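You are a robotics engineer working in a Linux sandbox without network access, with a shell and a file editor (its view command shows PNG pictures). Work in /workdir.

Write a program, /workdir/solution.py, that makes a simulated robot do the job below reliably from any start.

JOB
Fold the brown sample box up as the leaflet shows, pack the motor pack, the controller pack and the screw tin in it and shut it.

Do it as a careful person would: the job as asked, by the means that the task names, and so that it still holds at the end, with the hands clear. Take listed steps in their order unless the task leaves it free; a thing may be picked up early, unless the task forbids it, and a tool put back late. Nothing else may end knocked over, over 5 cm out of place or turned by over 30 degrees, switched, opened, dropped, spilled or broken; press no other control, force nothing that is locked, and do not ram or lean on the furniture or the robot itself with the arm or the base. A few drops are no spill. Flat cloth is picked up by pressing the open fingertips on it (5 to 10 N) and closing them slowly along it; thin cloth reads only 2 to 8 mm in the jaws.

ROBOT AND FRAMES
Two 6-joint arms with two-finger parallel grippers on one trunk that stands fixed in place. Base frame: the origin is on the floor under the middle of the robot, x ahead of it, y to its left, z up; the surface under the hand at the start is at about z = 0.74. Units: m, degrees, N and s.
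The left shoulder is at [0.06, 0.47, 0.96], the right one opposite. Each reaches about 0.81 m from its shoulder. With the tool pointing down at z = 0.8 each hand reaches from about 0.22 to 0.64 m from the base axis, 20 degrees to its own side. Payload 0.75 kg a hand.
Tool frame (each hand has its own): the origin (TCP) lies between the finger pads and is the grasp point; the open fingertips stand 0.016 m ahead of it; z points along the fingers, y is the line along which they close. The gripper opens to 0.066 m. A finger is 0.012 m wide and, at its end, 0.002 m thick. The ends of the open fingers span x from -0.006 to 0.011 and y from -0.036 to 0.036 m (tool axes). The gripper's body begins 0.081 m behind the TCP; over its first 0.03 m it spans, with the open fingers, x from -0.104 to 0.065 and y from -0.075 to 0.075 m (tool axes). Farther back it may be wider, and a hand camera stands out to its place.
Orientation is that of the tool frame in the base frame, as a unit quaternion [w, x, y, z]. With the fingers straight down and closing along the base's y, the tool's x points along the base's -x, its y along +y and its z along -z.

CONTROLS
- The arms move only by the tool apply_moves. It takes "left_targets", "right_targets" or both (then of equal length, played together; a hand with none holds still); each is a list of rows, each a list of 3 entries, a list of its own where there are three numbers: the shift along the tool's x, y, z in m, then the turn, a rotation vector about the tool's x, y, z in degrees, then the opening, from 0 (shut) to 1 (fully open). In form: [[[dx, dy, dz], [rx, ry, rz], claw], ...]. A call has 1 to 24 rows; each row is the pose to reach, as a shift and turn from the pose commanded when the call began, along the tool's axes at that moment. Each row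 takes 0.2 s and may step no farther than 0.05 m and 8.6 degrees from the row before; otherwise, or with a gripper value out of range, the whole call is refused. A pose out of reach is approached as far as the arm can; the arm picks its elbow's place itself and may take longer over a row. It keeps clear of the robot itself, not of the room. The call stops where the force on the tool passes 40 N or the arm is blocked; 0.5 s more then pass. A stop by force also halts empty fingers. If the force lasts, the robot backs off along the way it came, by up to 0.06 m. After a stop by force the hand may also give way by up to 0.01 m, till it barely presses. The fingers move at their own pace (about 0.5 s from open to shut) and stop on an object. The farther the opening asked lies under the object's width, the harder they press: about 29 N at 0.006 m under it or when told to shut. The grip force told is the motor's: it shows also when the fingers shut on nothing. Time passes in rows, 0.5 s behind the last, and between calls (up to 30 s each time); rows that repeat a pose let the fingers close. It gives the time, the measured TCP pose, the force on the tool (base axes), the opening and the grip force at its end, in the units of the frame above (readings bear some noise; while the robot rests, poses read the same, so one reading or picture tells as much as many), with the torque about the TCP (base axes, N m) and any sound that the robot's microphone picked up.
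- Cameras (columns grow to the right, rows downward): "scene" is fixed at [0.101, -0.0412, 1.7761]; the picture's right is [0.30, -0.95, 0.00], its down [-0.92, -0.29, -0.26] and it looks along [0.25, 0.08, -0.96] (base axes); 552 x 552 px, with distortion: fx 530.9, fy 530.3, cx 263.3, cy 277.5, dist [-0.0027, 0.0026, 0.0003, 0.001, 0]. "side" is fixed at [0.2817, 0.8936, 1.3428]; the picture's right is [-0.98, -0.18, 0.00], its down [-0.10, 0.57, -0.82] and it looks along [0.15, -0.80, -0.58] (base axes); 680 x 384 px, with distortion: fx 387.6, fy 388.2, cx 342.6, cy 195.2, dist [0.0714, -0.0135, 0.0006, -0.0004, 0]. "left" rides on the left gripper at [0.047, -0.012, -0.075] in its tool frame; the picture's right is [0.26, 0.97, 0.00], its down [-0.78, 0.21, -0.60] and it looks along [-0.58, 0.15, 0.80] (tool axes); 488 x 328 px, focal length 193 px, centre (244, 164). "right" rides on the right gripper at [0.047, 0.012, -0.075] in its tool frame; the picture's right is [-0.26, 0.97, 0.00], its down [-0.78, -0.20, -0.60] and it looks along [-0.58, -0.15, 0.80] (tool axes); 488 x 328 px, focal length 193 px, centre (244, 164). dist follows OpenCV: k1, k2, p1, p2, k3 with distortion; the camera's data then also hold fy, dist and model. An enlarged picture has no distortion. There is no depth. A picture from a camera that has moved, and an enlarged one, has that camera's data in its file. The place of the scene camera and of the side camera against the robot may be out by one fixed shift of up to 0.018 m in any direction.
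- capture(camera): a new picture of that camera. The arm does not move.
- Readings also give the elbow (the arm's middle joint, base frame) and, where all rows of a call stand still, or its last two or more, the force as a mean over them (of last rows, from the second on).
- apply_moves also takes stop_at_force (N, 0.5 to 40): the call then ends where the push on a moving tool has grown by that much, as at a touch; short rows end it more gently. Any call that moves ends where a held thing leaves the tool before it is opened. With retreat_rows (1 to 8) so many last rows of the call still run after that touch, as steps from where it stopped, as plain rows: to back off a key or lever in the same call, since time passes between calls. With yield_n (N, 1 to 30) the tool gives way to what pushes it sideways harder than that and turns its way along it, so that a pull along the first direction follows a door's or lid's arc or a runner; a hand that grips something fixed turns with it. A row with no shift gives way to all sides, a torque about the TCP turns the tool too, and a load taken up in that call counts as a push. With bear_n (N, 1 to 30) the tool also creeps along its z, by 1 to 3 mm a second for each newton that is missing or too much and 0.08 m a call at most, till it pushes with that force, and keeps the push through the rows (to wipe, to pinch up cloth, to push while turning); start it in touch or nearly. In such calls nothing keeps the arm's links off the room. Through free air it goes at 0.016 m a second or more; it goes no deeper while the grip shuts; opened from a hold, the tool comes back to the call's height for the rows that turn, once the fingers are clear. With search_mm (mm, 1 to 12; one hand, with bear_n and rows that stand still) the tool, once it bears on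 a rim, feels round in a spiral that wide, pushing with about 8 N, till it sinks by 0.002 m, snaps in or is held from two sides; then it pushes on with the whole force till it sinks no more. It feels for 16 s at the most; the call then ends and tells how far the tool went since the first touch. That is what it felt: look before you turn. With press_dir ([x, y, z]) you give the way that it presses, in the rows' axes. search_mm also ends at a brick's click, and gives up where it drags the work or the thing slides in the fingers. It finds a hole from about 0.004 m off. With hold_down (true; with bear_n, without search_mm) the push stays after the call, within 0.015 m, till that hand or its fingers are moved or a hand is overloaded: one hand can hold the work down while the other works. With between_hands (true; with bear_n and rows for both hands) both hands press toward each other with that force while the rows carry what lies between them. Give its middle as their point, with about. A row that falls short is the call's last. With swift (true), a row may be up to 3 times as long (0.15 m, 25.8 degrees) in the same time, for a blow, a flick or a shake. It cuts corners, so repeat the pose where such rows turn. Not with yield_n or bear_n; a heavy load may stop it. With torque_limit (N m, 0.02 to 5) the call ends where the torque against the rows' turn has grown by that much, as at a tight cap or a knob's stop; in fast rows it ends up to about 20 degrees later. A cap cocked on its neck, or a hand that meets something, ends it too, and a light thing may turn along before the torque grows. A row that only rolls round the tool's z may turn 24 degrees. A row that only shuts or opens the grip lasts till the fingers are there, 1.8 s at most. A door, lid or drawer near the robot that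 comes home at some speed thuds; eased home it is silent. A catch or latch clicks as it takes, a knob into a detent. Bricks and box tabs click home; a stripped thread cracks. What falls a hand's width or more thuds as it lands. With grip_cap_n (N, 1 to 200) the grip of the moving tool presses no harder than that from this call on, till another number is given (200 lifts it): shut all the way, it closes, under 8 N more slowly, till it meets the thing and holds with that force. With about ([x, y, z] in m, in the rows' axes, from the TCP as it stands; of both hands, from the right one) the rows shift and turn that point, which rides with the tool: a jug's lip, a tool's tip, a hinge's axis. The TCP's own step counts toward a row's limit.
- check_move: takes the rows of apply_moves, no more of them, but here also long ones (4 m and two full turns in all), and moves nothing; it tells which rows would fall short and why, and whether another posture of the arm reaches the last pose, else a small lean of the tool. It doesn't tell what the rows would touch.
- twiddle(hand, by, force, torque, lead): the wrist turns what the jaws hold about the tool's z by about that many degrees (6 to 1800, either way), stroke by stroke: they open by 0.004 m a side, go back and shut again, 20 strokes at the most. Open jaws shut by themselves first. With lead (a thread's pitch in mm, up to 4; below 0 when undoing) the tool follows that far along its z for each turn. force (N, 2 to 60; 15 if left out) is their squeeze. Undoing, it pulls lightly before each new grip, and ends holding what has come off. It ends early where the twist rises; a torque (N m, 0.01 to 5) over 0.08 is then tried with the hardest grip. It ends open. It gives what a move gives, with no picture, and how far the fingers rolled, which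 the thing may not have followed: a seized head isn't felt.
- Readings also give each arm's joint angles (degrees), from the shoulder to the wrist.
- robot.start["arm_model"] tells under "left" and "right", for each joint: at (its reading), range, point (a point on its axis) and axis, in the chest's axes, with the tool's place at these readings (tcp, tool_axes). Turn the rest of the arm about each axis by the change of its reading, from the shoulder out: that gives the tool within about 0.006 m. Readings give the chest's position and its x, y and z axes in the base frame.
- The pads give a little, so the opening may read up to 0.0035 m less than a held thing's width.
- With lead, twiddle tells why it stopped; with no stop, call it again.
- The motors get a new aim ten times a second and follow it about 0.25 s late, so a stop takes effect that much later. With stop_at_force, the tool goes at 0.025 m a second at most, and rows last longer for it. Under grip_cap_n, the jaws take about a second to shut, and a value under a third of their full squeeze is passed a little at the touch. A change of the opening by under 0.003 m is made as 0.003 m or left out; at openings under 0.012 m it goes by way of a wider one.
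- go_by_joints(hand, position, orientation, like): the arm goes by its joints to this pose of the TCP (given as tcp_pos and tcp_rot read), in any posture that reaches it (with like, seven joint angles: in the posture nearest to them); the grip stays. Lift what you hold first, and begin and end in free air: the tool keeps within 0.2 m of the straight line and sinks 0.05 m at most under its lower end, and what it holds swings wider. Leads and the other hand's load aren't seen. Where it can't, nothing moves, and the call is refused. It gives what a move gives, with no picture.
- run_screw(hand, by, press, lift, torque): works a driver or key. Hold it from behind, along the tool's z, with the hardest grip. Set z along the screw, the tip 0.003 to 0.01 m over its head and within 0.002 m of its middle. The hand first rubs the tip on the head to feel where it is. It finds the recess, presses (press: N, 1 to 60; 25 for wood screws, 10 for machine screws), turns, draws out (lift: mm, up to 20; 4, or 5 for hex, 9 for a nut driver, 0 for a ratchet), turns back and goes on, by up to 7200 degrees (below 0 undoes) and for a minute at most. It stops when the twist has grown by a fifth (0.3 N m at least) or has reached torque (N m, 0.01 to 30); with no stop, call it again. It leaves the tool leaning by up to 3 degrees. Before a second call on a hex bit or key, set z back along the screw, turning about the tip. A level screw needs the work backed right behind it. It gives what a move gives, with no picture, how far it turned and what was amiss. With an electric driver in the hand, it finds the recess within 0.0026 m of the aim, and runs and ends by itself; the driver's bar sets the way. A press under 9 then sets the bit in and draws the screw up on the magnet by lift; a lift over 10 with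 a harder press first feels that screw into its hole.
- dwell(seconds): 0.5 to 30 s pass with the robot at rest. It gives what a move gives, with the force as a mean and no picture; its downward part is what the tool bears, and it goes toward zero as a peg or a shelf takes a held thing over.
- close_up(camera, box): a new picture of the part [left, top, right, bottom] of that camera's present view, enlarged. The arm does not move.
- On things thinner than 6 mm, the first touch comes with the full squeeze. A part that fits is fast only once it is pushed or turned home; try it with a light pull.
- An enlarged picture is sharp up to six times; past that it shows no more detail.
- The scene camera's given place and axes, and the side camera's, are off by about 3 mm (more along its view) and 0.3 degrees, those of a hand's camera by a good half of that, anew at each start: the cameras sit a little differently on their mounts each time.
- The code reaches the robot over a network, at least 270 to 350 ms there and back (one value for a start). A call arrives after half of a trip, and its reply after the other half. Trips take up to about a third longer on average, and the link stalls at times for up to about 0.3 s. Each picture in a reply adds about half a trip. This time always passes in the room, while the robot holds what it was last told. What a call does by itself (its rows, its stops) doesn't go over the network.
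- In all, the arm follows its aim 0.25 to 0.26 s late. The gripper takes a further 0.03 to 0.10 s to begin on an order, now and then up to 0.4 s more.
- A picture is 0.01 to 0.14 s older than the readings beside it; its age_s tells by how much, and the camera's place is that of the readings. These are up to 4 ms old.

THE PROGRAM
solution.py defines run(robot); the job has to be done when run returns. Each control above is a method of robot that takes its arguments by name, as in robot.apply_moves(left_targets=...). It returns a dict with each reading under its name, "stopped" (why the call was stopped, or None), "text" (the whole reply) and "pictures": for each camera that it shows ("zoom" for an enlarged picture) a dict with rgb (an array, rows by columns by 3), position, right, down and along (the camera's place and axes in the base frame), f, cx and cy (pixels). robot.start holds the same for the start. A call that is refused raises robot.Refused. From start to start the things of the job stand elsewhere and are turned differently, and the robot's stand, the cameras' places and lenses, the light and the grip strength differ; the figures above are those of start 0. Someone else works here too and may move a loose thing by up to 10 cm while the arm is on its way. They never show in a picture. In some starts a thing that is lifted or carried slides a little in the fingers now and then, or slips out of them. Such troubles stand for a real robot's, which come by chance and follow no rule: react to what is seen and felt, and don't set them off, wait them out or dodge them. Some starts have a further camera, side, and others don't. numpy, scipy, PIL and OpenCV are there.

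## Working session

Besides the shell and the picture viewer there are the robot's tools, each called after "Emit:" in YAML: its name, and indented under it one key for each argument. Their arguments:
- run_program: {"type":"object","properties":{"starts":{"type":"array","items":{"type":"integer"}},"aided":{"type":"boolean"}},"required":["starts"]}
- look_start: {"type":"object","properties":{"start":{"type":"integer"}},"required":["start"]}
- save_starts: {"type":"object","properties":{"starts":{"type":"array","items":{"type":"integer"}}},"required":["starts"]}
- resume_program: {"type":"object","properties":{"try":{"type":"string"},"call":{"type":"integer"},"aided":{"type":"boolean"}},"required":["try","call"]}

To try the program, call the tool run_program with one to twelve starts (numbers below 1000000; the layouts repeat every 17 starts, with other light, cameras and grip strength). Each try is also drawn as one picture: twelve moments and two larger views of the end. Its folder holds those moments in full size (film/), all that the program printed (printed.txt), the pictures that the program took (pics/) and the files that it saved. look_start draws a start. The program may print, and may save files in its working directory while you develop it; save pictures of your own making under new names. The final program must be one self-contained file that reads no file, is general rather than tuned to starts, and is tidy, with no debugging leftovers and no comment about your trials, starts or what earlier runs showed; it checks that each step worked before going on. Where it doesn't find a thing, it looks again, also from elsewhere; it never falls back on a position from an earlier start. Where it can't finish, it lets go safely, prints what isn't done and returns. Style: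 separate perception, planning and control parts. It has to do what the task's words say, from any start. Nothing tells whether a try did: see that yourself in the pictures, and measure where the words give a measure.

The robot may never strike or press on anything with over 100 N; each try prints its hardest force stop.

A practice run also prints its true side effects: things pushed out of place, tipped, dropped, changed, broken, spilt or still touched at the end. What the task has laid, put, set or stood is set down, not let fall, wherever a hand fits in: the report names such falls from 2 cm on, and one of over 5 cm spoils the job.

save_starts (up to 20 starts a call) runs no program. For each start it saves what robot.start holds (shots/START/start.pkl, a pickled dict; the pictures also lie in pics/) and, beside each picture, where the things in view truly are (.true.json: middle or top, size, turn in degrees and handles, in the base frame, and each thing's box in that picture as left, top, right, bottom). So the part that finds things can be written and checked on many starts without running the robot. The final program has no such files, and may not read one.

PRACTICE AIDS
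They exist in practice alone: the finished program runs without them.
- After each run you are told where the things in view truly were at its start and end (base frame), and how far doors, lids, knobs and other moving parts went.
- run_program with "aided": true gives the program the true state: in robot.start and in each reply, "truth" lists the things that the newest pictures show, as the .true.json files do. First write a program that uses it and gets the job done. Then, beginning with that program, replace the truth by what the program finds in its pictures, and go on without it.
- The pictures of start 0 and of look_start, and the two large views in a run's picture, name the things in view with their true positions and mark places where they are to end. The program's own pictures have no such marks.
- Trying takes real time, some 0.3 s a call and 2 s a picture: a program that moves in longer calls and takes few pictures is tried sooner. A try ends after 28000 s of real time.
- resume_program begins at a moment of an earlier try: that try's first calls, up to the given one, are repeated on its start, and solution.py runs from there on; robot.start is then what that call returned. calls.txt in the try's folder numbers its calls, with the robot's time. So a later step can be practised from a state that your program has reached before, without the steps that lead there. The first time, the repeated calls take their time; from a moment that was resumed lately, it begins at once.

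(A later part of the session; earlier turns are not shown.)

```bash
cd /workdir; cat src/3_paths.py
```

```text
# =============================================================================
# Planning: the hands' paths, each in the frame of the thing that is handled
# =============================================================================

# A point of a path. `push` is the force that the tool's point `at` is to put on
# the work; the soft arm is sent beyond the point by as much as that takes.
Way = namedtuple("Way", "position turn claw push at")


def way(point, turn, claw, push=(0, 0, 0), at=TIP):
    """The way that brings the tool's point `at` to `point`."""
    return Way(vec(*point) - turn @ at, turn, claw, vec(*push), at)


def fingertip(side, gap):
    return TIP + vec(0, side * gap / 2, 0)


def raised(point, height, **changes):
    return point._replace(position=point.position + height * UP, push=np.zeros(3), **changes)


def placed(place, ways):
    return [Way(place.to_base(w.position), place.turn @ w.turn, w.claw, place.turn @ w.push, w.at)
            for w in ways]


def gripper_points(position, turn, claw):
    """Points on the hand's surface, the fingers first."""
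    fingers = [(0.002 + side_x * (0.006 + 0.15 * back), side_y * (claw / 2 + 0.003 + 0.36 * back), 0.016 - back)
               for back in (0, 0.015, 0.035, 0.065) for side_x in (1, -1) for side_y in (1, -1)]
    body = [(x, side * y, z) for side in (1, -1) for x, y, z in (
        (0.022, 0.075, -0.081), (-0.022, 0.075, -0.081), (0.022, 0.075, -0.111), (-0.022, 0.075, -0.111),
        (-0.06, 0.025, -0.081), (-0.104, 0.025, -0.081), (-0.125, 0.025, -0.125), (-0.125, 0.025, -0.16),
        (0.065, 0.03, -0.075), (0.075, 0.03, -0.12), (0.045, 0.04, -0.2), (-0.045, 0.04, -0.2))]
    return position + np.array(fingers + body) @ turn.T


def thinned(points, cell):
    return points[np.unique(np.round(points / cell), axis=0, return_index=True)[1]]


class Path:
    """One way to do a piece of work: a hand, and the legs of its path by name."""

    def __init__(self, hand, **legs):
        self.hand, self.legs = hand, legs
        ways = [w for leg in legs.values() for w in leg]
        self.first = ways[0]
        keys = [ways[0]]
        for w in ways[1:]:
            turned = np.trace(keys[-1].turn.T @ w.turn) < 1 + 2 * cos(12)
            if turned or np.linalg.norm(w.position - keys[-1].position) > 0.025 or w is ways[-1]:
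                keys.append(w)
        self.positions = np.array([w.position for w in keys])
        self.turns = np.array([w.turn for w in keys])
        self.swept = thinned(np.vstack([gripper_points(*w[:3]) for w in ways]), 0.02)


def toward_work(hand):
    """The rough azimuth from a shoulder to the box."""
    return -50 if hand == "left" else 50


def leaning(hand, tilt):
    """Tilts the fingers away from the shoulder, which lets the arm reach farther."""
    return from_rotvec(rot_z(toward_work(hand)) @ vec(0, -tilt, 0))


# -------------------------------------------- panels that lie on the table

def springs_back_to(angle):
    """Where a crease comes to rest after it was bent this far."""
    return max(0.0, 0.555 * angle - 4.7)


class Astride(Path):
    """The open hand astride a crease.

    The inner fingertip holds the blank down at `foot`, measured outward from the
    crease; the outer one works the panel round as the hand shuts and rolls.
    """

    def __init__(self, hand, flip, name, along, length, roll):
        self.flip, self.name, self.length, self.roll = flip, name, length, roll
        panel = PANELS[name]
        self.frame = rot_z(panel.out)
        self.hinge = panel.hinge * (1, 1, 0) + self.frame @ vec(0, along, 0)
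        self.first_inset = min(FULL - length - 0.0055, 0.018)
        super().__init__(hand, reach=[self.way(-self.first_inset, -2, FULL, lift=0.07),
                                      self.way(-self.first_inset, -3, FULL),
                                      self.way(-0.026, roll / 2, 0.055),
                                      self.way(-0.026, roll, 0.05), self.way(-0.026, roll, 0.01)])

    def way(self, foot, roll, gap, claw=None, press=0, pull=0, lift=0):
        point = self.hinge + self.frame @ vec(foot, 0, CARD + lift + 0.002 * max(0, sin(roll)))
        turn = self.frame @ rot_y(-roll) @ DOWN @ rot_z(90 * self.flip)
        return way(point, turn, gap if claw is None else claw, self.frame @ vec(-pull, 0, -press),
                   fingertip(-self.flip, gap))

    def to_edge(self, inset, angle):
        """From the inner fingertip to the panel's edge: outward and upward."""
        return inset + self.length * cos(angle), self.length * sin(angle) - CARD

    def lift_arc(self, inset):
        """(roll, gap, angle) while the outer fingertip carries the panel's edge."""
        arc = []
        for angle in np.r_[np.arange(0.3, 4, 0.8), np.arange(4.5, 10, 1.4), np.arange(11, 90, 2.8)]:
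            out, up = self.to_edge(inset, angle)
            if atan(up, out) > self.roll or angle - atan(up, out) > 24:
                break
            arc.append((atan(up, out), np.hypot(out, up) - 0.001, angle))
        return arc

    def turn_arc(self, inset, start):
        """The same for a raised panel, whose edge lies higher up on the finger."""
        arc, height = [], self.to_edge(inset, start)[1]
        for angle in np.arange(start, 130, 4.0):
            out, up = self.to_edge(inset, angle)
            gap = np.sqrt(max(out**2 + up**2 - height**2, 1e-4))
            roll = atan(up, out) - atan(height, gap)
            if arc and (roll > self.roll or angle - roll > 58):
                break
            arc.append((roll, gap, angle))
        return arc

    def gap_for(self, inset, angle, roll):
        """The opening at which the outer finger holds the panel at an angle."""
        foot = vec(-inset, CARD / 2 + 0.002 * sin(roll))
        across, down = vec(cos(roll), sin(roll)), vec(sin(roll), -cos(roll))
        outside = vec(sin(angle), -cos(angle))
        edge = self.length * vec(cos(angle), sin(angle)) + CARD / 2 * outside
        if angle - roll < 90 and (edge - foot) @ down < 0:
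            return (edge - foot) @ across
        return (CARD / 2 - outside @ foot) / (outside @ across)

    def overfold_arc(self, inset, start, roll, gap, goal):
        """(roll, gap) on to beyond the upright, in steps that the gripper can make, and the end angle."""
        most, first_roll, arc = self.roll + 1, roll, []
        end = min(goal, 90 + most + np.degrees(np.arcsin((inset * cos(most) - CARD / 2) / self.length)))
        for angle in np.arange(start, min(125, goal - 4), 0.5):
            wanted = np.clip(angle - 62, first_roll, most)
            narrower = self.gap_for(inset, angle, wanted)
            if gap - narrower >= 0.0032:
                gap = narrower
            elif wanted - roll < 4:
                continue
            roll = wanted
            arc.append((roll, gap))
        roll = min(most, max(first_roll, end - 62))
        last = self.gap_for(inset, end, roll)
        return arc + [(roll, (gap + last) / 2), (roll, last)], end


def astride_paths(hand, name, along, length, roll):
    return [Astride(hand, flip, name, along, length, roll) for flip in (1, -1)]


def drag_paths():
    """Both fingertips press on the base, so that the flat blank slides along."""
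    def path(hand, tilt, spin):
        turn = rot_z(toward_work(hand)) @ rot_y(-tilt) @ DOWN @ rot_z(spin)
        touch = way((0, 0.03, CARD + 0.006 * sin(tilt)), turn, FULL)
        return Path(hand, hover=[raised(touch, 0.015)], grip=[touch],
                    hold=[touch._replace(push=vec(0, 0, -6))],
                    leave=[touch, raised(touch, 0.008), raised(touch, 0.07)])
    return [path(*choice) for choice in product(HANDS, (0, 20), (0, 180))]


def hold_paths(hand, y):
    """Both fingertips hold the blank down."""
    def path(spin):
        touch = way((0, y, 0.006), leaning(hand, 20) @ rot_z(toward_work(hand)) @ DOWN @ rot_z(spin), 0.045)
        return Path(hand, hover=[raised(touch, 0.012)], hold=[touch, touch._replace(push=vec(0, 0, -16))],
                    leave=[touch, raised(touch, 0.01), raised(touch, 0.1)])
    return [path(spin) for spin in (0, 180)]


# ------------------------------------------------------ panels that stand

def side_grip_path(hand, sign, y, tilt, spin, press):
    """Pinches a raised side wall from above."""
    turn = rot_x(-tilt if hand == "left" else tilt) @ DOWN @ rot_z(spin)

    def at(z, claw, out=0, down=0):
        return way((sign * (0.0915 + out), y, z), turn, claw, (0, 0, -down))

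    return Path(hand, hover=[at(0.066, 0.045, 0.007)],
                grip=[at(0.017, 0.045, 0.007), at(0.017, 0.012, 0.001), at(0.017, 0.012)],
                shut=[at(0.017, 0)], hold=[at(0.017, 0, down=press)],
                leave=[at(0.017, 0)] + [at(0.017, 0.03, 0.005)] * 3 + [at(0.09, 0.03, 0.005)])


def carry_paths(side):
    return [side_grip_path(hand, SIDES[side], 0, tilt, spin, 0)
            for tilt, hand, spin in product((0, 25), HANDS, (90, -90))]


def ear_paths(hand, sign_x, sign_y):
    """The fingers fork over an ear and turn it in, far enough to outlast its spring."""
    hinge = vec(sign_x * 0.0915, sign_y * 0.0735, 0)

    def path(tilt, spin):
        def at(angle, z=0.014, claw=0.009, out=0):
            swing = rot_z(sign_x * sign_y * angle)
            return way(hinge + swing @ vec(sign_x * (out - 0.003), sign_y * 0.036, z),
                       leaning(hand, tilt) @ swing @ DOWN @ rot_z(spin), claw)

        return Path(hand, hover=[at(0, 0.066, 0.045, 0.011)],
                    turn=[at(0, claw=0.045, out=0.011), at(0, claw=0.022, out=0.007), at(0)]
                    + [at(angle) for angle in np.linspace(0, 150, 25)],
                    leave=[at(angle) for angle in np.linspace(150, 85, 11)]
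                    + [at(80, claw=0.02)] * 2 + [at(80, 0.07, 0.02)])
    return [path(*choice) for choice in product((0, 8, 15), (90, -90))]


def tuck_paths(sign):
    """One finger stays outside the side wall; the other sweeps the back ear flat against it."""
    def path(tilt, spin):
        turn = leaning("left", tilt) @ DOWN @ rot_z(spin)

        def at(inner, y, outer=2.5, z=14, claw=None):
            return way(MM * vec(sign * (91.5 + (outer + inner) / 2), 73.5 + y, z), turn,
                       MM * (outer - inner if claw is None else claw))

        arc = [at(-33 * sin(a) - 2, 33 * cos(a) + 10 * sin(a)**0.5 * (a < 150), np.interp(a, (130, 160), (12, 2.5)))
               for a in np.arange(70, 166, 8.0)]
        return Path("left", hover=[at(-26, 36, 22, 64)],
                    sweep=[at(-26, 36, 22), at(-32, 30, 14)] + arc + [at(-6, -32, claw=0)] * 4,
                    leave=[at(-20, -28, 4), at(-32, -8, 5), at(-34, 16, 6), at(-34, 20, 14), at(-34, 20, 14, 68)])
    return [path(*choice) for choice in product((0, 8, 15), (90, -90))]


# ----------------------------------------------------------- the front wall
# Points here are in mm, with y counted from the front wall's crease.

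def front_wall_point(wall, up):
    """A point on the outside of the front wall."""
    return vec(0, 1.5) + up * vec(-cos(wall), sin(wall)) - 1.5 * vec(sin(wall), cos(wall))


def inner_wall_point(wall, rolled, along=36):
    """A point on the inner wall's outside, once that has rolled so far over the front wall."""
    def direction(angle):
        return vec(-cos(angle), sin(angle))

    top = vec(0, 1.5) + 49.5 * direction(wall) + 7 * direction(wall + min(rolled / 4, 22))
    return top + along * direction(wall + rolled) - 1.5 * vec(sin(wall + rolled), cos(wall + rolled))


def roll_paths(first_roll=0):
    """One fingertip raises the front wall and rolls the inner wall over it and down.

    The other finger pushes the far side upright meanwhile, goes round the corner and backs the front wall.
    """
    def at(point, tilt, swing=0, gap=0, claw=None, push=(0, 0, 0)):
        turn = rot_x(tilt) @ rot_z(swing) @ DOWN
        low_corner = -np.sign(turn[2, 0]) * 0.005 * np.clip(swing / 20, 0, 1)
        return way(MM * (vec(*point) - (0, 76.5, 0)), turn, MM * (gap if claw is None else claw), push,
                   fingertip(1, MM * gap) + (low_corner, 0, 0))

    def between(point, other, push):
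        x, y, z = vec(*point) - other
        return at(point, atan(z, y), atan(-x, np.hypot(y, z)), min(66, np.linalg.norm((x, y, z))), push=push)

    def on_inner(wall, rolled, along=36):
        return vec(64, *inner_wall_point(wall, rolled, along))

    def beside(wall, rolled, x, push=(0, 1, -2)):
        point, slopes = on_inner(wall, rolled), (134, 149, 177, 201, 218, 233)
        back = np.interp(wall + rolled, slopes, (24, 24, 24, 24, 21, 18))
        below = np.interp(wall + rolled, slopes, (27, 29, 29, 27, 21, 16))
        return between(point, vec(x, point[1] - back, point[2] - below), push)

    # Creases that were folded before give way easily, so that the finger has to push nearer to the base.
    size = np.interp(first_roll, (18, 28), (1, 0.75))
    upright = np.clip(first_roll + 10, 30, 80)
    return [Path(
        "right", hover=[at((0, -115, 14), 45)],
        lift=[at((0, -113, 2.5), 45)]
        + [at((0, size * y, size * z), 45) for y, z in ((-99, 2.5), (-94, 20), (-85, 36), (-64, 62), (-38, 82))]
        + [at((25, -12 * size, 90 * size), 45, 20, 20), at(on_inner(88, upright, 38), 45, 50, 60)],
        over=[beside(89, rolled, 116) for rolled in (45, 60, 75) if rolled > upright]
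        + [beside(89, 88, x) for x in (114, 108, 102, 96, 91)],
        down=[beside(wall, rolled, 91, (-1, 0, -3)) for wall, rolled in ((89, 100), (89, 112), (88, 130))]
        + [beside(86, 147, 91, (-1, -1, -3))],
        round=[between(on_inner(86, 147), vec(*other), (0, -2, -3))
               for other in ((99, 8, 10), (101, -4, 9), (99, -14, 9), (85, -16, 9), (64, -14, 12))]
        + [between(on_inner(88, 152), vec(64, *front_wall_point(88, 16)), (0, 0, -2))],
        close=[at((62, 20, 22), 10, 0, 23), at((61, 16, 20), 0, 0, 18, 14)],
        sink=[at((60, y, z), 0, 0, y + 2, push=(0, 0, -down)) for y, z, down in ((20, 14, 5), (24, 7, 6), (24, 3, 5))],
        pinch=[at((60, y, 3.5), -1, 0, gap, claw, (0, 0, -3)) for y, gap, claw in ((17, 19, 13), (12, 14, 6))],
        shut=[at((60, 3.5, 6), 0)], leave=[at((60, 3.5, 6), 0, claw=26)] * 3 + [at((60, 3.5, 90), 0, claw=26)])]


def unroll_paths():
    """The shut fingers lay a front wall that has sprung back flat again."""
    def path(spin):
        def at(y, z):
            return way(MM * vec(0, y - 76.5, z), rot_x(4) @ DOWN @ rot_z(spin), 0)

        return Path("right", hover=[at(48, 95)],
                    sweep=[at(48, 45), at(0, 48), at(-35, 35), at(-62, 22), at(-80, 11), at(-88, 2)],
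                    leave=[at(-88, 12), at(-70, 70), at(-70, 100)])
    return [path(spin) for spin in (90, -90)]


def seat_paths():
    """The shut fingers press the double wall's top down, which drives the tabs into their slots."""
    def path(spin):
        touch = way((-0.06, -0.073, 0.056), rot_x(-28) @ rot_y(-22) @ DOWN @ rot_z(spin), 0)
        return Path("left", hover=[raised(touch, 0.02)], touch=[raised(touch, 0.005)],
                    press=[touch._replace(push=vec(0, 0, -18))],
                    leave=[touch, raised(touch, 0.012), raised(touch, 0.05)])
    return [path(spin) for spin in (90, 0)]


def top_press_paths():
    """Both fingertips bear on the top of the double wall."""
    def path(spin):
        touch = way((0, -0.073, 0.056), rot_x(35) @ DOWN @ rot_z(spin), FULL)
        return Path("right", hover=[raised(touch, 0.012)], hold=[touch, touch._replace(push=vec(0, 0, -14))],
                    leave=[touch, raised(touch, 0.01), raised(touch, 0.05)])
    return [path(spin) for spin in (90, -90)]


# ------------------------------------------------------------------ the lid
# Points here are (y, z) in mm; `off` is the distance from the panel's middle plane, outward.

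def along_panel(start, slope, along, off):
    return start + along * vec(cos(slope), sin(slope)) + off * vec(sin(slope), -cos(slope))


def on_back(back, along, off):
    return along_panel(vec(76.5, 1.5), back, along, off)


def on_lid(back, lid, along, off):
    return along_panel(on_back(back, 49.2, 0), back + lid, along, off)


def on_flap(back, lid, flap, along, off):
    return along_panel(on_lid(back, lid, 142.7, 0), back + lid + flap, along, off)


def front_grip_paths():
    def path(tilt, spin):
        def at(z, claw, down=0):
            return way((0.03, -0.0735, z), rot_y(-tilt) @ DOWN @ rot_z(spin), claw, (0, 0, -down))

        return Path("right", hover=[at(0.07, 0.03)], grip=[at(0.02, 0.03), at(0.02, 0.018)], shut=[at(0.02, 0)],
                    hold=[at(0.02, 0, 6)], leave=[at(0.02, 0)] + [at(0.02, 0.03)] * 3 + [at(0.1, 0.03)])
    return [path(*choice) for choice in product((0, 12), (0, 180))]


def raise_paths(back=0, lid=0, flap=62):
    """Takes the lid by its flap and swings it up, so that it stays ajar."""
    flap = max(flap, 42 - back - lid)  # any flatter, and the gripper's body would meet the table

    def path(top, tilt, spin):
        def at(angles, claw=0, along=14, off=0):
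            return way(MM * vec(-40, *on_flap(*angles, along, off)),
                       rot_x(sum(angles) - 90) @ rot_y(-tilt) @ DOWN @ rot_z(spin), claw)

        keys = np.array([(back, lid, flap), (back + 3, 24, 45), (0.55 * top, 0.45 * top, 18),
                         (0.2 * top, 0.3 * top, 55)])
        swing = [at(angles) for a, b, count in zip(keys, keys[1:], (6, 14, 9)) for angles in np.linspace(a, b, count)[1:]]
        return Path("left", hover=[at(keys[0], 0.024, 70, -3)],
                    grip=[at(keys[0], 0.024, off=-3)] + [at(keys[0], 0.012)] * 2, shut=[at(keys[0])],
                    swing=swing, leave=[at(keys[-1], 0.02)] * 3 + [at(keys[-1], 0.02, 70)])
    return [path(*choice) for choice in product((97, 87, 77), (0, 15), (0, 180))]


def across_lid(first, second, push, tilt, spin):
    """The way with one fingertip at `first` and the other toward `second`, which is nearer the back wall."""
    y, z = np.subtract(second, first)
    gap = min(MM * np.hypot(y, z), FULL)
    return way(MM * vec(0, *first), rot_x(atan(z, y)) @ rot_y(-tilt) @ DOWN @ rot_z(spin), gap, (0, *push),
               fingertip(-1 if spin == 0 else 1, gap))


def lid_push_paths(back=18, lid=17, flap=40):
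    """One fingertip comes under the lid and pushes it over; the other then keeps the back wall upright."""
    edge_y, edge_z = on_lid(back, lid, 142.7, 0)
    first_y, first_z = max(edge_y, 190), np.clip(edge_z - 22, 32, 83)
    clear_y = max(first_y + 28, on_flap(back, lid, flap, 40.6, 0)[0] + 20)

    def path(tilt, spin):
        def upper(y, z, gap=66, slope=66, push=0):
            return across_lid((y, z), along_panel(vec(y, z), -slope, gap, 0), (-push, 0), tilt, spin)

        def low(y):
            return upper(y, first_z, max(4, first_z - 28), np.interp(first_z, (32, 60), (56, 66)))

        def both(angle, along, push=4, down=2):
            return across_lid(on_lid(90, angle, along, 2.5), on_back(90, 38, 2.5), (-push, -down), tilt, spin)

        return Path(
            "left", hover=[low(clear_y)],
            up=[low(first_y - 25), upper(first_y - 55, 83), upper(100, 83, push=1)],
            wall=[upper(78, 85, push=2), upper(66, 86, 58, push=3), both(32, 34, down=1)],
            wings=[both(40, 34), both(46, 38), both(52, 44), both(60, 50), both(67, 52)],
            slack=[both(65, 52, 0.3)], meet=[both(64, 52, 2.5)], bend=[both(64, 52, 8)],
            enter=[both(68, 52, 6), both(74, 52, 5), both(80, 52, 4)], home=[both(82, 52, 2), both(88, 52, 1)],
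            leave=[upper(*on_lid(90, 70, 52, 25), 50, 35)])
    return [path(*choice) for choice in product((0, 15, 30), (0, 180))]


def flap_push_paths():
    """The shut fingers back the tray. Then one fingertip bends the flap well in and the other
    comes down on the lid; together they lead the flap down behind the front wall."""
    def path(tilt, spin):
        def lower(point, gap=0.01, push=(0, 0)):
            return across_lid(point, along_panel(vec(*point), 48, gap, 0), push, tilt, spin)

        def at_flap(angle, bend, push=0, off=3):
            return lower(on_flap(89, angle, bend, 26, off), 33, -push * vec(cos(angle + bend), sin(angle + bend)))

        def both(angle, bend, push):
            return across_lid(on_flap(89, angle, bend, 23, 3), on_lid(89, angle, 118, 2.5), push, tilt, spin)

        def upper(angle, slope, gap, down=0, off=2.5):
            point = on_lid(89, angle, 120, off)
            return across_lid(along_panel(point, slope, -gap, 0), point, (0, -down), tilt, spin)

        return Path(
            "right", hover=[lower((-100, 45))], stop=[lower((-80, 32))], firm=[lower((-80, 32), push=(4, 0))],
            back=[lower((-80, 32), push=(force, 0)) for force in np.linspace(1, 3, 8)],
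            over=[lower((-120, 45)), lower((-135, 100)), lower((-112, 138), 33)],
            meet=[at_flap(61, 32, off=14), at_flap(61, 34), at_flap(63, 54, 1), at_flap(64, 78, 3)],
            bend=[at_flap(64, 95, 5), at_flap(65, 110, 7), at_flap(66, 126, 8)],
            enter=[both(67, 114, (5, -1)), both(72, 110, (4, -3)), both(77, 107, (3, -4)), both(81, 104, (2, -4))],
            home=[upper(81, 20, 38, 3), upper(82, 18, 52, 3), upper(86, 22, 60, 3), upper(92, 25, 60, 3)],
            leave=[upper(92, 25, 60, off=6), upper(92, 25, 60, off=70)])
    return [path(*choice) for choice in product((0, 15), (0, 180))]


# ---------------------------------------------------------------- the things
# These paths are in a frame under the thing's middle, turned so that the fingers close along y.

SLOTS = {"motor pack": (-0.036, 0.026), "controller pack": (0.042, 0.012), "screw tin": (-0.03, -0.03)}


def grasp_path(hand, tilt, claw=FULL):
    height = 0.005 + 0.007 * abs(sin(tilt))
    touch = way((np.tan(np.radians(tilt)) * (0.011 - height), 0, height), rot_y(-tilt) @ DOWN, claw)
    return Path(hand, hover=[raised(touch, 0.06)], grip=[touch])


def nudge_path(hand, tilt, height):
    """Presses on a thing's top, so that it slides along."""
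    touch = way((0, 0, height + 0.006 * abs(sin(tilt))), rot_y(-tilt) @ DOWN, 0.016)
    return Path(hand, hover=[raised(touch, 0.03)], grip=[touch], hold=[touch._replace(push=vec(0, 0, -5))],
                leave=[touch, raised(touch, 0.008), raised(touch, 0.05)])


def topple_path(grasp, name, side):
    """Lets go of a thing that stands on its edge, and pushes it over with one finger."""
    touch = grasp.legs["grip"][0]._replace(claw=FULL)
    high = raised(touch, 0.7 * ITEMS[name].width - 0.005)
    beyond = high._replace(position=high.position + vec(0, side * (FULL / 2 + 0.016 - ITEMS[name].height / 2), 0))
    return Path(grasp.hand, sweep=[touch] * 3 + [high, beyond, raised(beyond, 0.04)])


def slot_paths(name):
    def path(tilt, spin):
        touch = way((*SLOTS[name], 0.01), rot_z(spin) @ rot_y(-tilt) @ DOWN, 0.06)
        return Path("right", lower=[raised(touch, 0.06), touch])
    return [path(*choice) for choice in product((0, 10, -10), (90, -90))]


def search_views():
    """Hand poses from which the table shows where the scene camera's view may be barred."""
    return [(hand, way((x, y, 0.2), DOWN @ rot_z(spin), FULL)) for hand, x, y, spin in (
        ("right", 0.3, -0.2, -90), ("right", 0.32, -0.14, 90), ("right", 0.42, -0.28, 0), ("right", 0.46, -0.1, 0),
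        ("right", 0.28, -0.06, -90), ("left", 0.3, 0.22, 90), ("left", 0.44, 0.14, 0))]


def calibration_views(hand, blank, shift):
    """Hand poses, unlike each other and like those of the work, from which the blank shows."""
    if hand == "left":
        views = [(0.35, 0.15, 0.15, 0, 0, -70), (0.34, 0.08, 0.12, -15, 15, 0), (0.37, 0.05, 0.13, -10, 0, 90),
                 (0.36, -0.04, 0.12, -40, 10, 70), (0.34, -0.08, 0.12, -45, 20, 0), (0.37, -0.08, 0.14, -30, 0, -80)]
    else:
        views = [(0.37, 0.05, 0.14, 40, 0, 80), (0.35, 0.08, 0.12, 50, 20, 0), (0.37, 0.04, 0.12, 45, 10, -80),
                 (0.37, -0.05, 0.13, 30, 0, -60), (0.34, -0.05, 0.13, 35, 15, 0), (0.35, -0.12, 0.16, 15, 0, 70),
                 (0.4, -0.22, 0.22, 0, 0, 0)]
    x_shift = np.clip(blank.x - 0.38, 0, 0.08)
    return [Way(vec(x + x_shift, y + blank.y * (hand == "left"), z + shift),
                rot_x(about_x) @ rot_y(about_y) @ DOWN @ rot_z(spin), FULL, np.zeros(3), TIP)
            for x, y, z, about_x, about_y, spin in views]
```

```bash
cd /workdir; cat src/4_planner.py
```

```text
# =============================================================================
# Planning: where the box and the things are to lie, and how the hands get there
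# =============================================================================

# A stage of the job: the paths that it needs (one of each list), the angles that it leaves,
# and the creases to measure when it has gone wrong.
Stage = namedtuple("Stage", "name paths angles creases")


def plan_stages():
    def fold(name, along, length, roll, angle):
        return Stage(name, {"fold": astride_paths("left", name, along, length, roll)}, {name: angle}, [name])

    def ears(name, hold, end, paths, angle):
        names = [f"{side} {end} ear" for side in SIDES]
        return Stage(name, {"hold": hold, **dict(zip(names, paths))}, dict.fromkeys(names, angle), names)

    return [
        fold("far side", 0.02, 0.0493, 44, 75),
        fold("near side", -0.02, 0.0493, 44, 75),
        ears("back ears", hold_paths("right", -0.11), "back", [ear_paths("left", x, 1) for x in SIDES.values()], 75),
        ears("front ears", hold_paths("left", 0.15), "front", [ear_paths("right", x, -1) for x in SIDES.values()], 75),
        Stage("front wall", {"fold": astride_paths("right", "inner wall", 0, 0.046, 40),
                             "hold": [side_grip_path("left", -1, 0.03, 25, spin, 10) for spin in (90, -90)],
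                             "roll": roll_paths(), "seat": seat_paths()},
              {"front wall": 89, "wall top": 86, "inner wall": 94, "far side": 90, "near side": 90,
               "far front ear": 90, "near front ear": 90}, ["front wall", "inner wall"]),
        ears("ears tucked", top_press_paths(), "back", [tuck_paths(x) for x in SIDES.values()], 88),
        fold("near wing", -0.013, 0.0395, 44, 93),
        fold("far wing", 0.013, 0.0395, 44, 93),
        fold("flap", 0, 0.0406, 35, 62),
        Stage("packing", {name: slot_paths(name) for name in ITEMS}, {}, []),
        Stage("lid", {"hold": front_grip_paths(), "raise": raise_paths(), "push": lid_push_paths(),
                      "guide": flap_push_paths()}, {"back wall": 90, "lid": 90, "flap": 90}, ["back wall", "lid"]),
    ]


def box_points(place, angles, cell=0.02):
    return thinned(BoxModel(place, angles).from_flat(RIMS.panel, RIMS.point), cell)


def footprint(place, angles):
    """Points on the table that lie under the box."""
    view = TopView.around(place, 0.34, 0.008)
    return view.points[view.fill(BoxModel(place, angles).panel_corners()) > 0]


def item_points(name, place):
    rim = item_rim(name)[0]
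    return place.to_base(np.vstack([rim, rim * (0.5, 0.5, 1), rim * (1, 1, 0.4)]))


def spread(places, points):
    """Points given in a thing's own frame, for each of the places (rows of x, y, yaw)."""
    origins = np.insert(places[:, :2], 2, TABLE, 1)
    return points @ np.swapaxes(rot_z(places[:, 2]), 1, 2) + origins[:, None]


def passage(start, goal, step=0.02):
    count = int(start.distance(goal) / step) + 2
    return [start.toward(goal, share) for share in np.linspace(0, 1, count)]


class Room:
    """Tells how much room paths leave to the arms' limits and the fixed things.

    Room is in mm; a degree left to a joint counts for two.
    """

    def __init__(self, linkages, table, leaflet):
        self.linkages, self.table, self.leaflet = linkages, table, leaflet

    def clearance(self, points):
        stand = np.maximum(points[..., 0] - STAND_FRONT, points[..., 2] - STAND_TOP)
        return np.minimum(stand + 0.01, self.leaflet.clearance(points)) / MM

    def of_path(self, path, places):
        places = np.array(places, float).reshape(-1, 3)
        joints, spare = self.linkages[path.hand].solve(spread(places, path.positions),
                                                       rot_z(places[:, 2])[:, None] @ path.turns)
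        wraps = (np.abs(np.diff(joints, axis=1)) > 120).any((1, 2))
        room = np.where(wraps, -50, 2 * spare.min(1))
        hopeful = room > -20
        swept = spread(places[hopeful], path.swept)
        on_table = self.table.depth(swept[:, path.swept[:, 2] < 0.008]).min(1, initial=1) / MM + 15
        room[hopeful] = np.minimum.reduce([room[hopeful], self.clearance(swept).min(1), on_table])
        return room

    def of_box(self, angles, places):
        points = spread(np.array(places), box_points(Place(0, 0, 0), angles) - TABLE * UP)
        tall = points[:, points[0, :, 2] > STAND_UNDER - 0.005]
        base = spread(np.array(places), np.insert(PANELS["base"].outline, 2, 0, 1))
        return np.minimum.reduce([self.leaflet.clearance(points).min(1) / MM + 5,
                                  self.clearance(tall).min(1, initial=99), self.table.depth(base).min(1) / MM + 15])

    def choose(self, paths, places):
        """The first path that has good room at all the places, else the one with the most."""
        rooms = [self.of_path(path, places).min() - 0.5 * k for k, path in enumerate(paths)]
        best = int(np.argmax(np.minimum(rooms, 16)))
        if rooms[best] + 0.5 * best < 0:
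            raise Trouble("no hand has room to work there")
        return paths[best]


class BoxPlanner:
    """Chooses where the box lies in each stage, with as few moves as the room allows."""

    MOVE = 1.5
    BEST = Place(0.39, 0.02, -5)

    def __init__(self, room, stages):
        self.room, self.stages = room, stages
        self.shapes = [{}]
        for stage in stages:
            self.shapes.append(self.shapes[-1] | stage.angles)
        self.drags, self.carries = drag_paths(), {side: carry_paths(side) for side in SIDES}
        self.spots = np.array(list(product(np.arange(0.35, 0.481, 0.01), np.arange(-0.1, 0.29, 0.02))))
        self.grid = np.array([(*spot, yaw) for spot in self.spots for yaw in range(-25, 21, 5)])
        self.least = np.zeros(len(stages) + 1)
        self.grid_costs = self.costs(self.grid, 0, learn=True)

    def stage_room(self, index, places):
        room = self.room.of_box(self.shapes[index], places)
        for paths in self.stages[index].paths.values():
            best = np.full(len(places), -99.0)
            for k, path in enumerate(paths):
                open_ = (room > 0) & (best < 25)
                if open_.any():
                    best[open_] = np.maximum(best[open_], self.room.of_path(path, places[open_]) - k // 2)
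            room = np.minimum(room, best)
        return room

    def costs(self, places, first, learn=False):
        """For each stage from `first` on: the cost of the rest of the job, begun at the places."""
        odd = np.linalg.norm((places - self.BEST) * (1, 0.6, 0.002), axis=1)
        costs, ahead = {}, np.zeros(len(places))
        for index in range(len(self.stages) - 1, first - 1, -1):
            room = self.stage_room(index, places)
            own = (np.maximum(22 - room, 0) / 12)**2 + odd + np.where(room < 3, 50, 0)
            costs[index] = ahead = own + np.minimum(ahead, self.least[index + 1] + self.MOVE)
            if learn:
                self.least[index] = ahead.min()
        return costs

    def movers(self, index):
        """The paths by which the box can be moved before a stage."""
        raised_sides = [side for side in ("near", "far") if f"{side} side" in self.shapes[index]]
        return [path for side in raised_sides for path in self.carries[side]] or self.drags

    def next_place(self, index, place):
        """Where to do a stage, and the path by which to move the box there (None to stay)."""
        staying = self.costs(np.array([place]), index)[index][0]
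        if index == 0:
            places = np.insert(self.spots, 2, place.yaw, 1)
            costs = self.costs(places, 0)[0]
        else:
            places, costs = self.grid, self.grid_costs[index]
        costs = costs + self.MOVE + 2 * np.hypot(*(places[:, :2] - place[:2]).T)
        for k in np.argsort(costs)[:60]:
            if costs[k] >= staying:
                break
            steps = passage(place, Place(*places[k]))
            room = self.room.of_box(self.shapes[index], steps)
            if room.min() >= min(room[0] - 1, 8):
                try:
                    return steps[-1], self.room.choose(self.movers(index), steps)
                except Trouble:
                    continue
        return place, None

    def needed_area(self, index, place):
        """Low points that the box and the hands sweep from a stage on."""
        points = [footprint(place, self.shapes[index])]
        for k in range(index, len(self.stages)):
            goal = self.next_place(k, place)[0]
            points += [box_points(step, self.shapes[k]) for step in passage(place, goal, 0.03)]
            place = goal
            if self.stages[k].name != "packing":
                points += [place.to_base(paths[0].swept) for paths in self.stages[k].paths.values()]
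        points = np.vstack(points)
        return thinned(points[points[:, 2] < TABLE + 0.04, :2], 0.01)


# One move of a thing: the path, and its frame's places on the way.
Transfer = namedtuple("Transfer", "path steps")


class ItemPlanner:
    """Plans how a thing gets into its slot, or out of the way."""

    def __init__(self, room):
        self.room = room
        self.spots = np.array(list(product(np.arange(0.25, 0.66, 0.015), np.arange(-0.45, 0.15, 0.015))))
        self.spots = self.spots[room.table.depth(self.spots) > 0.045]
        self.spots = self.spots[room.leaflet.clearance(np.insert(self.spots, 2, TABLE, 1)) > 0.06]

    def clear_of(self, path, places, obstacles):
        """The room of a path, counting the loose things round it, too."""
        places = np.array(places).reshape(-1, 3)
        gaps = obstacles.query(spread(places, path.swept), distance_upper_bound=0.03)[0].min(1)
        return np.minimum(self.room.of_path(path, places), 2 * gaps / MM - 10)

    def grasps(self, name, place, obstacles, tilts):
        """(cost, path, place of the path's frame) for the grasps that there is room for."""
        starts = [place._replace(yaw=place.yaw + spin) for spin in range(0, 360, ITEMS[name].period)]
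        for hand, tilt in product(HANDS, tilts):
            path = grasp_path(hand, tilt)
            for start, room in zip(starts, self.clear_of(path, starts, obstacles)):
                if room > 4:
                    yield abs(tilt) / 20 + max(20 - room, 0) / 8 + (hand == "left"), path, start

    def first_possible(self, options):
        for _, path, start, goal in sorted(options, key=lambda option: option[0])[:80]:
            turn = wrap(goal.yaw - start.yaw)
            for yaw in (turn, turn - 360 * np.sign(turn)):
                steps = passage(start, goal._replace(yaw=start.yaw + yaw))
                poses = np.array(steps)
                joints = self.room.linkages[path.hand].solve(
                    spread(poses, path.positions), rot_z(poses[:, 2])[:, None] @ path.turns)[0]
                if self.room.of_path(path, steps).min() > 2 and np.abs(np.diff(joints, axis=0)).max() < 60:
                    return Transfer(path, steps)
        return None

    @staticmethod
    def free_slot(name, taken):
        """The thing's own slot, or the spot nearest to it that is clear of the `taken` points (box frame)."""
        half = vec(ITEMS[name].width, ITEMS[name].length) / 2
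        spots = np.array(list(product(np.arange(-0.12, 0.12, 0.004), repeat=2))) + SLOTS[name]
        inside = (spots - half > (-0.0625, -0.056)).all(1) & (spots + half < (0.0625, 0.064)).all(1)
        free = (np.abs(taken[:, None, :2] - spots) > half + (0.013, 0.004)).any(2).all(0)
        if not (inside & free).any():
            raise Trouble(f"there is no room for the {name}")
        return min(spots[inside & free], key=lambda spot: np.hypot(*(spot - SLOTS[name])))

    def into_box(self, name, place, box, obstacles):
        points = box.to_own(obstacles.data)
        slot = box.to_base((*self.free_slot(name, points[(np.abs(points[:, :2]) < (0.08, 0.06)).all(1)]), 0))
        goals = [Place(*slot[:2], box.yaw + spin) for spin in (90, -90)]
        return self.first_possible([
            (cost + abs(wrap(goal.yaw - start.yaw)) / 120 + max(20 - room, 0) / 8, path, start, goal)
            for cost, path, start in self.grasps(name, place, obstacles, (0, 10, -10, 20, -20))
            for goal, room in zip(goals, self.room.of_path(path, goals)) if room > 3])

    def topple(self, name, grasp, place, obstacles):
        """The path that tips a standing thing toward the side where there is more room."""
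        paths = [topple_path(grasp, name, side) for side in (1, -1)]
        rooms = [self.clear_of(path, place, obstacles)[0] for path in paths]
        if max(rooms) < -5:
            raise Trouble(f"there is no room to lay the {name} flat")
        return paths[int(np.argmax(rooms))]

    def spot_costs(self, name, place, area, others):
        """Prefers near spots that are outside the area and easy for the right hand."""
        shoulder = self.room.linkages["right"].shoulder[:2]
        free = cKDTree(area).query(self.spots)[0] - item_radius(name)
        apart = np.min([np.hypot(*(self.spots - other[:2]).T) for other in others] + [free * 0 + 1], 0)
        return (np.where(free < 0.012, 20, 0) + 60 * np.maximum(0.035 - free, 0)
                + np.where(apart < 0.075, 99, 0) + 30 * np.maximum(0.11 - apart, 0)
                + 30 * np.maximum(np.hypot(*(self.spots - shoulder).T) - 0.57, 0)
                + 30 * np.maximum(0.3 - self.spots[:, 0], 0) + 2 * np.hypot(*(self.spots - place[:2]).T))

    def aside(self, name, place, area, others, box_area, obstacles):
        """A grasp that takes a thing out of an area, or at least to an easier spot."""
        costs = self.spot_costs(name, place, area, others)
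        costs[cKDTree(box_area).query(self.spots)[0] < item_radius(name) + 0.01] = 99
        order = np.argsort(costs)
        order = order[costs[order] < 90]
        options, best = [], {}
        for cost, path, start in self.grasps(name, place, obstacles, (0, 10, -10, 20, -20, 35, -35)):
            if cost < best.get(path, (99,))[0]:
                best[path] = cost, start
        for path, (cost, start) in best.items():
            for turn in (0, 45, -45, 90, -90):
                goals = np.insert(self.spots[order], 2, start.yaw + turn, 1)
                for k in np.flatnonzero(self.room.of_path(path, goals) > 10)[:3]:
                    if self.clear_of(path, goals[k], obstacles)[0] > 4:
                        options.append((cost + costs[order[k]] + abs(turn) / 120, path, start, Place(*goals[k])))
        return self.first_possible(options)

    def nudge(self, name, place, area, obstacles):
        """Slides a thing that no hand can grasp toward the right hand's easy reach."""
        free, options = cKDTree(area), []
        for heading, length in product(range(0, 360, 20), (0.04, 0.07, 0.1)):
            goal = Place(place.x + length * cos(heading), place.y + length * sin(heading), place.yaw)
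            outlines = np.array([step.to_base(item_rim(name)[0])[:, :2] for step in passage(place, goal, 0.01)])
            gaps = free.query(outlines)[0].min(1)
            if gaps[1:].min() > min(gaps[0] - 0.002, 0.008) and self.room.table.depth(vec(*goal)) > 0.03:
                cost = 30 * (max(0.3 - goal.x, 0) + max(np.hypot(goal.x - 0.06, goal.y + 0.47) - 0.55, 0)) + length
                options.append((cost, goal))
        moves = []
        for hand, tilt in product(HANDS, (0, 20, 35, -20, -35)):
            path = nudge_path(hand, tilt, ITEMS[name].height)
            starts = [place._replace(yaw=yaw) for yaw in range(0, 360, 20)]
            for start, room in zip(starts, self.clear_of(path, starts, obstacles)):
                moves += [(cost + abs(tilt) / 60 + max(20 - room, 0) / 8, path, start, goal._replace(yaw=start.yaw))
                          for cost, goal in sorted(options)[:4] if room > 4]
        return self.first_possible(moves)


def plan_route(linkage, start, goal, clearance):
    """Ways from one pose to another through free air, with the wrist turning as its joints allow.

    `clearance` gives the room in mm that points have.
    """
    ends = [linkage.solve(w.position, w.turn)[0] for w in (start, goal)]
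    count = int(max(np.abs(ends[1] - ends[0]).max() / 10, np.linalg.norm(goal.position - start.position) / 0.03)) + 2
    shares = np.linspace(0, 1, count)[:, None]
    by_joints, turns = linkage.pose(ends[0] + shares * (ends[1] - ends[0]))
    claws = np.interp(shares[:, 0], (0, 1), (start.claw, goal.claw))
    bulge = np.minimum(3 * np.minimum(shares, 1 - shares), 1)
    best = (-np.inf, None)
    for rise, back, line in product((0, 0.03, 0.06, 0.1, 0.15), (0, 0.06, 0.12), (True, False)):
        positions = start.position + shares * (goal.position - start.position) if line else by_joints
        positions = positions + bulge * vec(-back, 0, 0) + rise * UP
        joints, spare = linkage.solve(positions, turns)
        if spare[1:-1].min(initial=9) < 1 or np.abs(np.diff(joints, axis=0)).max() > 45:
            continue
        room = clearance(np.array([gripper_points(*pose) for pose in zip(positions, turns, claws)])).min(1)
        if rise and min(spare[0], spare[-1]) < 1:
            continue
        score = min(room.min(), 20) - 30 * rise - 20 * back - (not line)
        if score > best[0]:
            best = (score, [Way(*pose, np.zeros(3), goal.at) for pose in zip(positions, turns, claws)])
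        if room.min() >= 20:
            break
    if best[0] < -8:
        raise Trouble("no free route for the hand")
    return best[1] + [goal]
```

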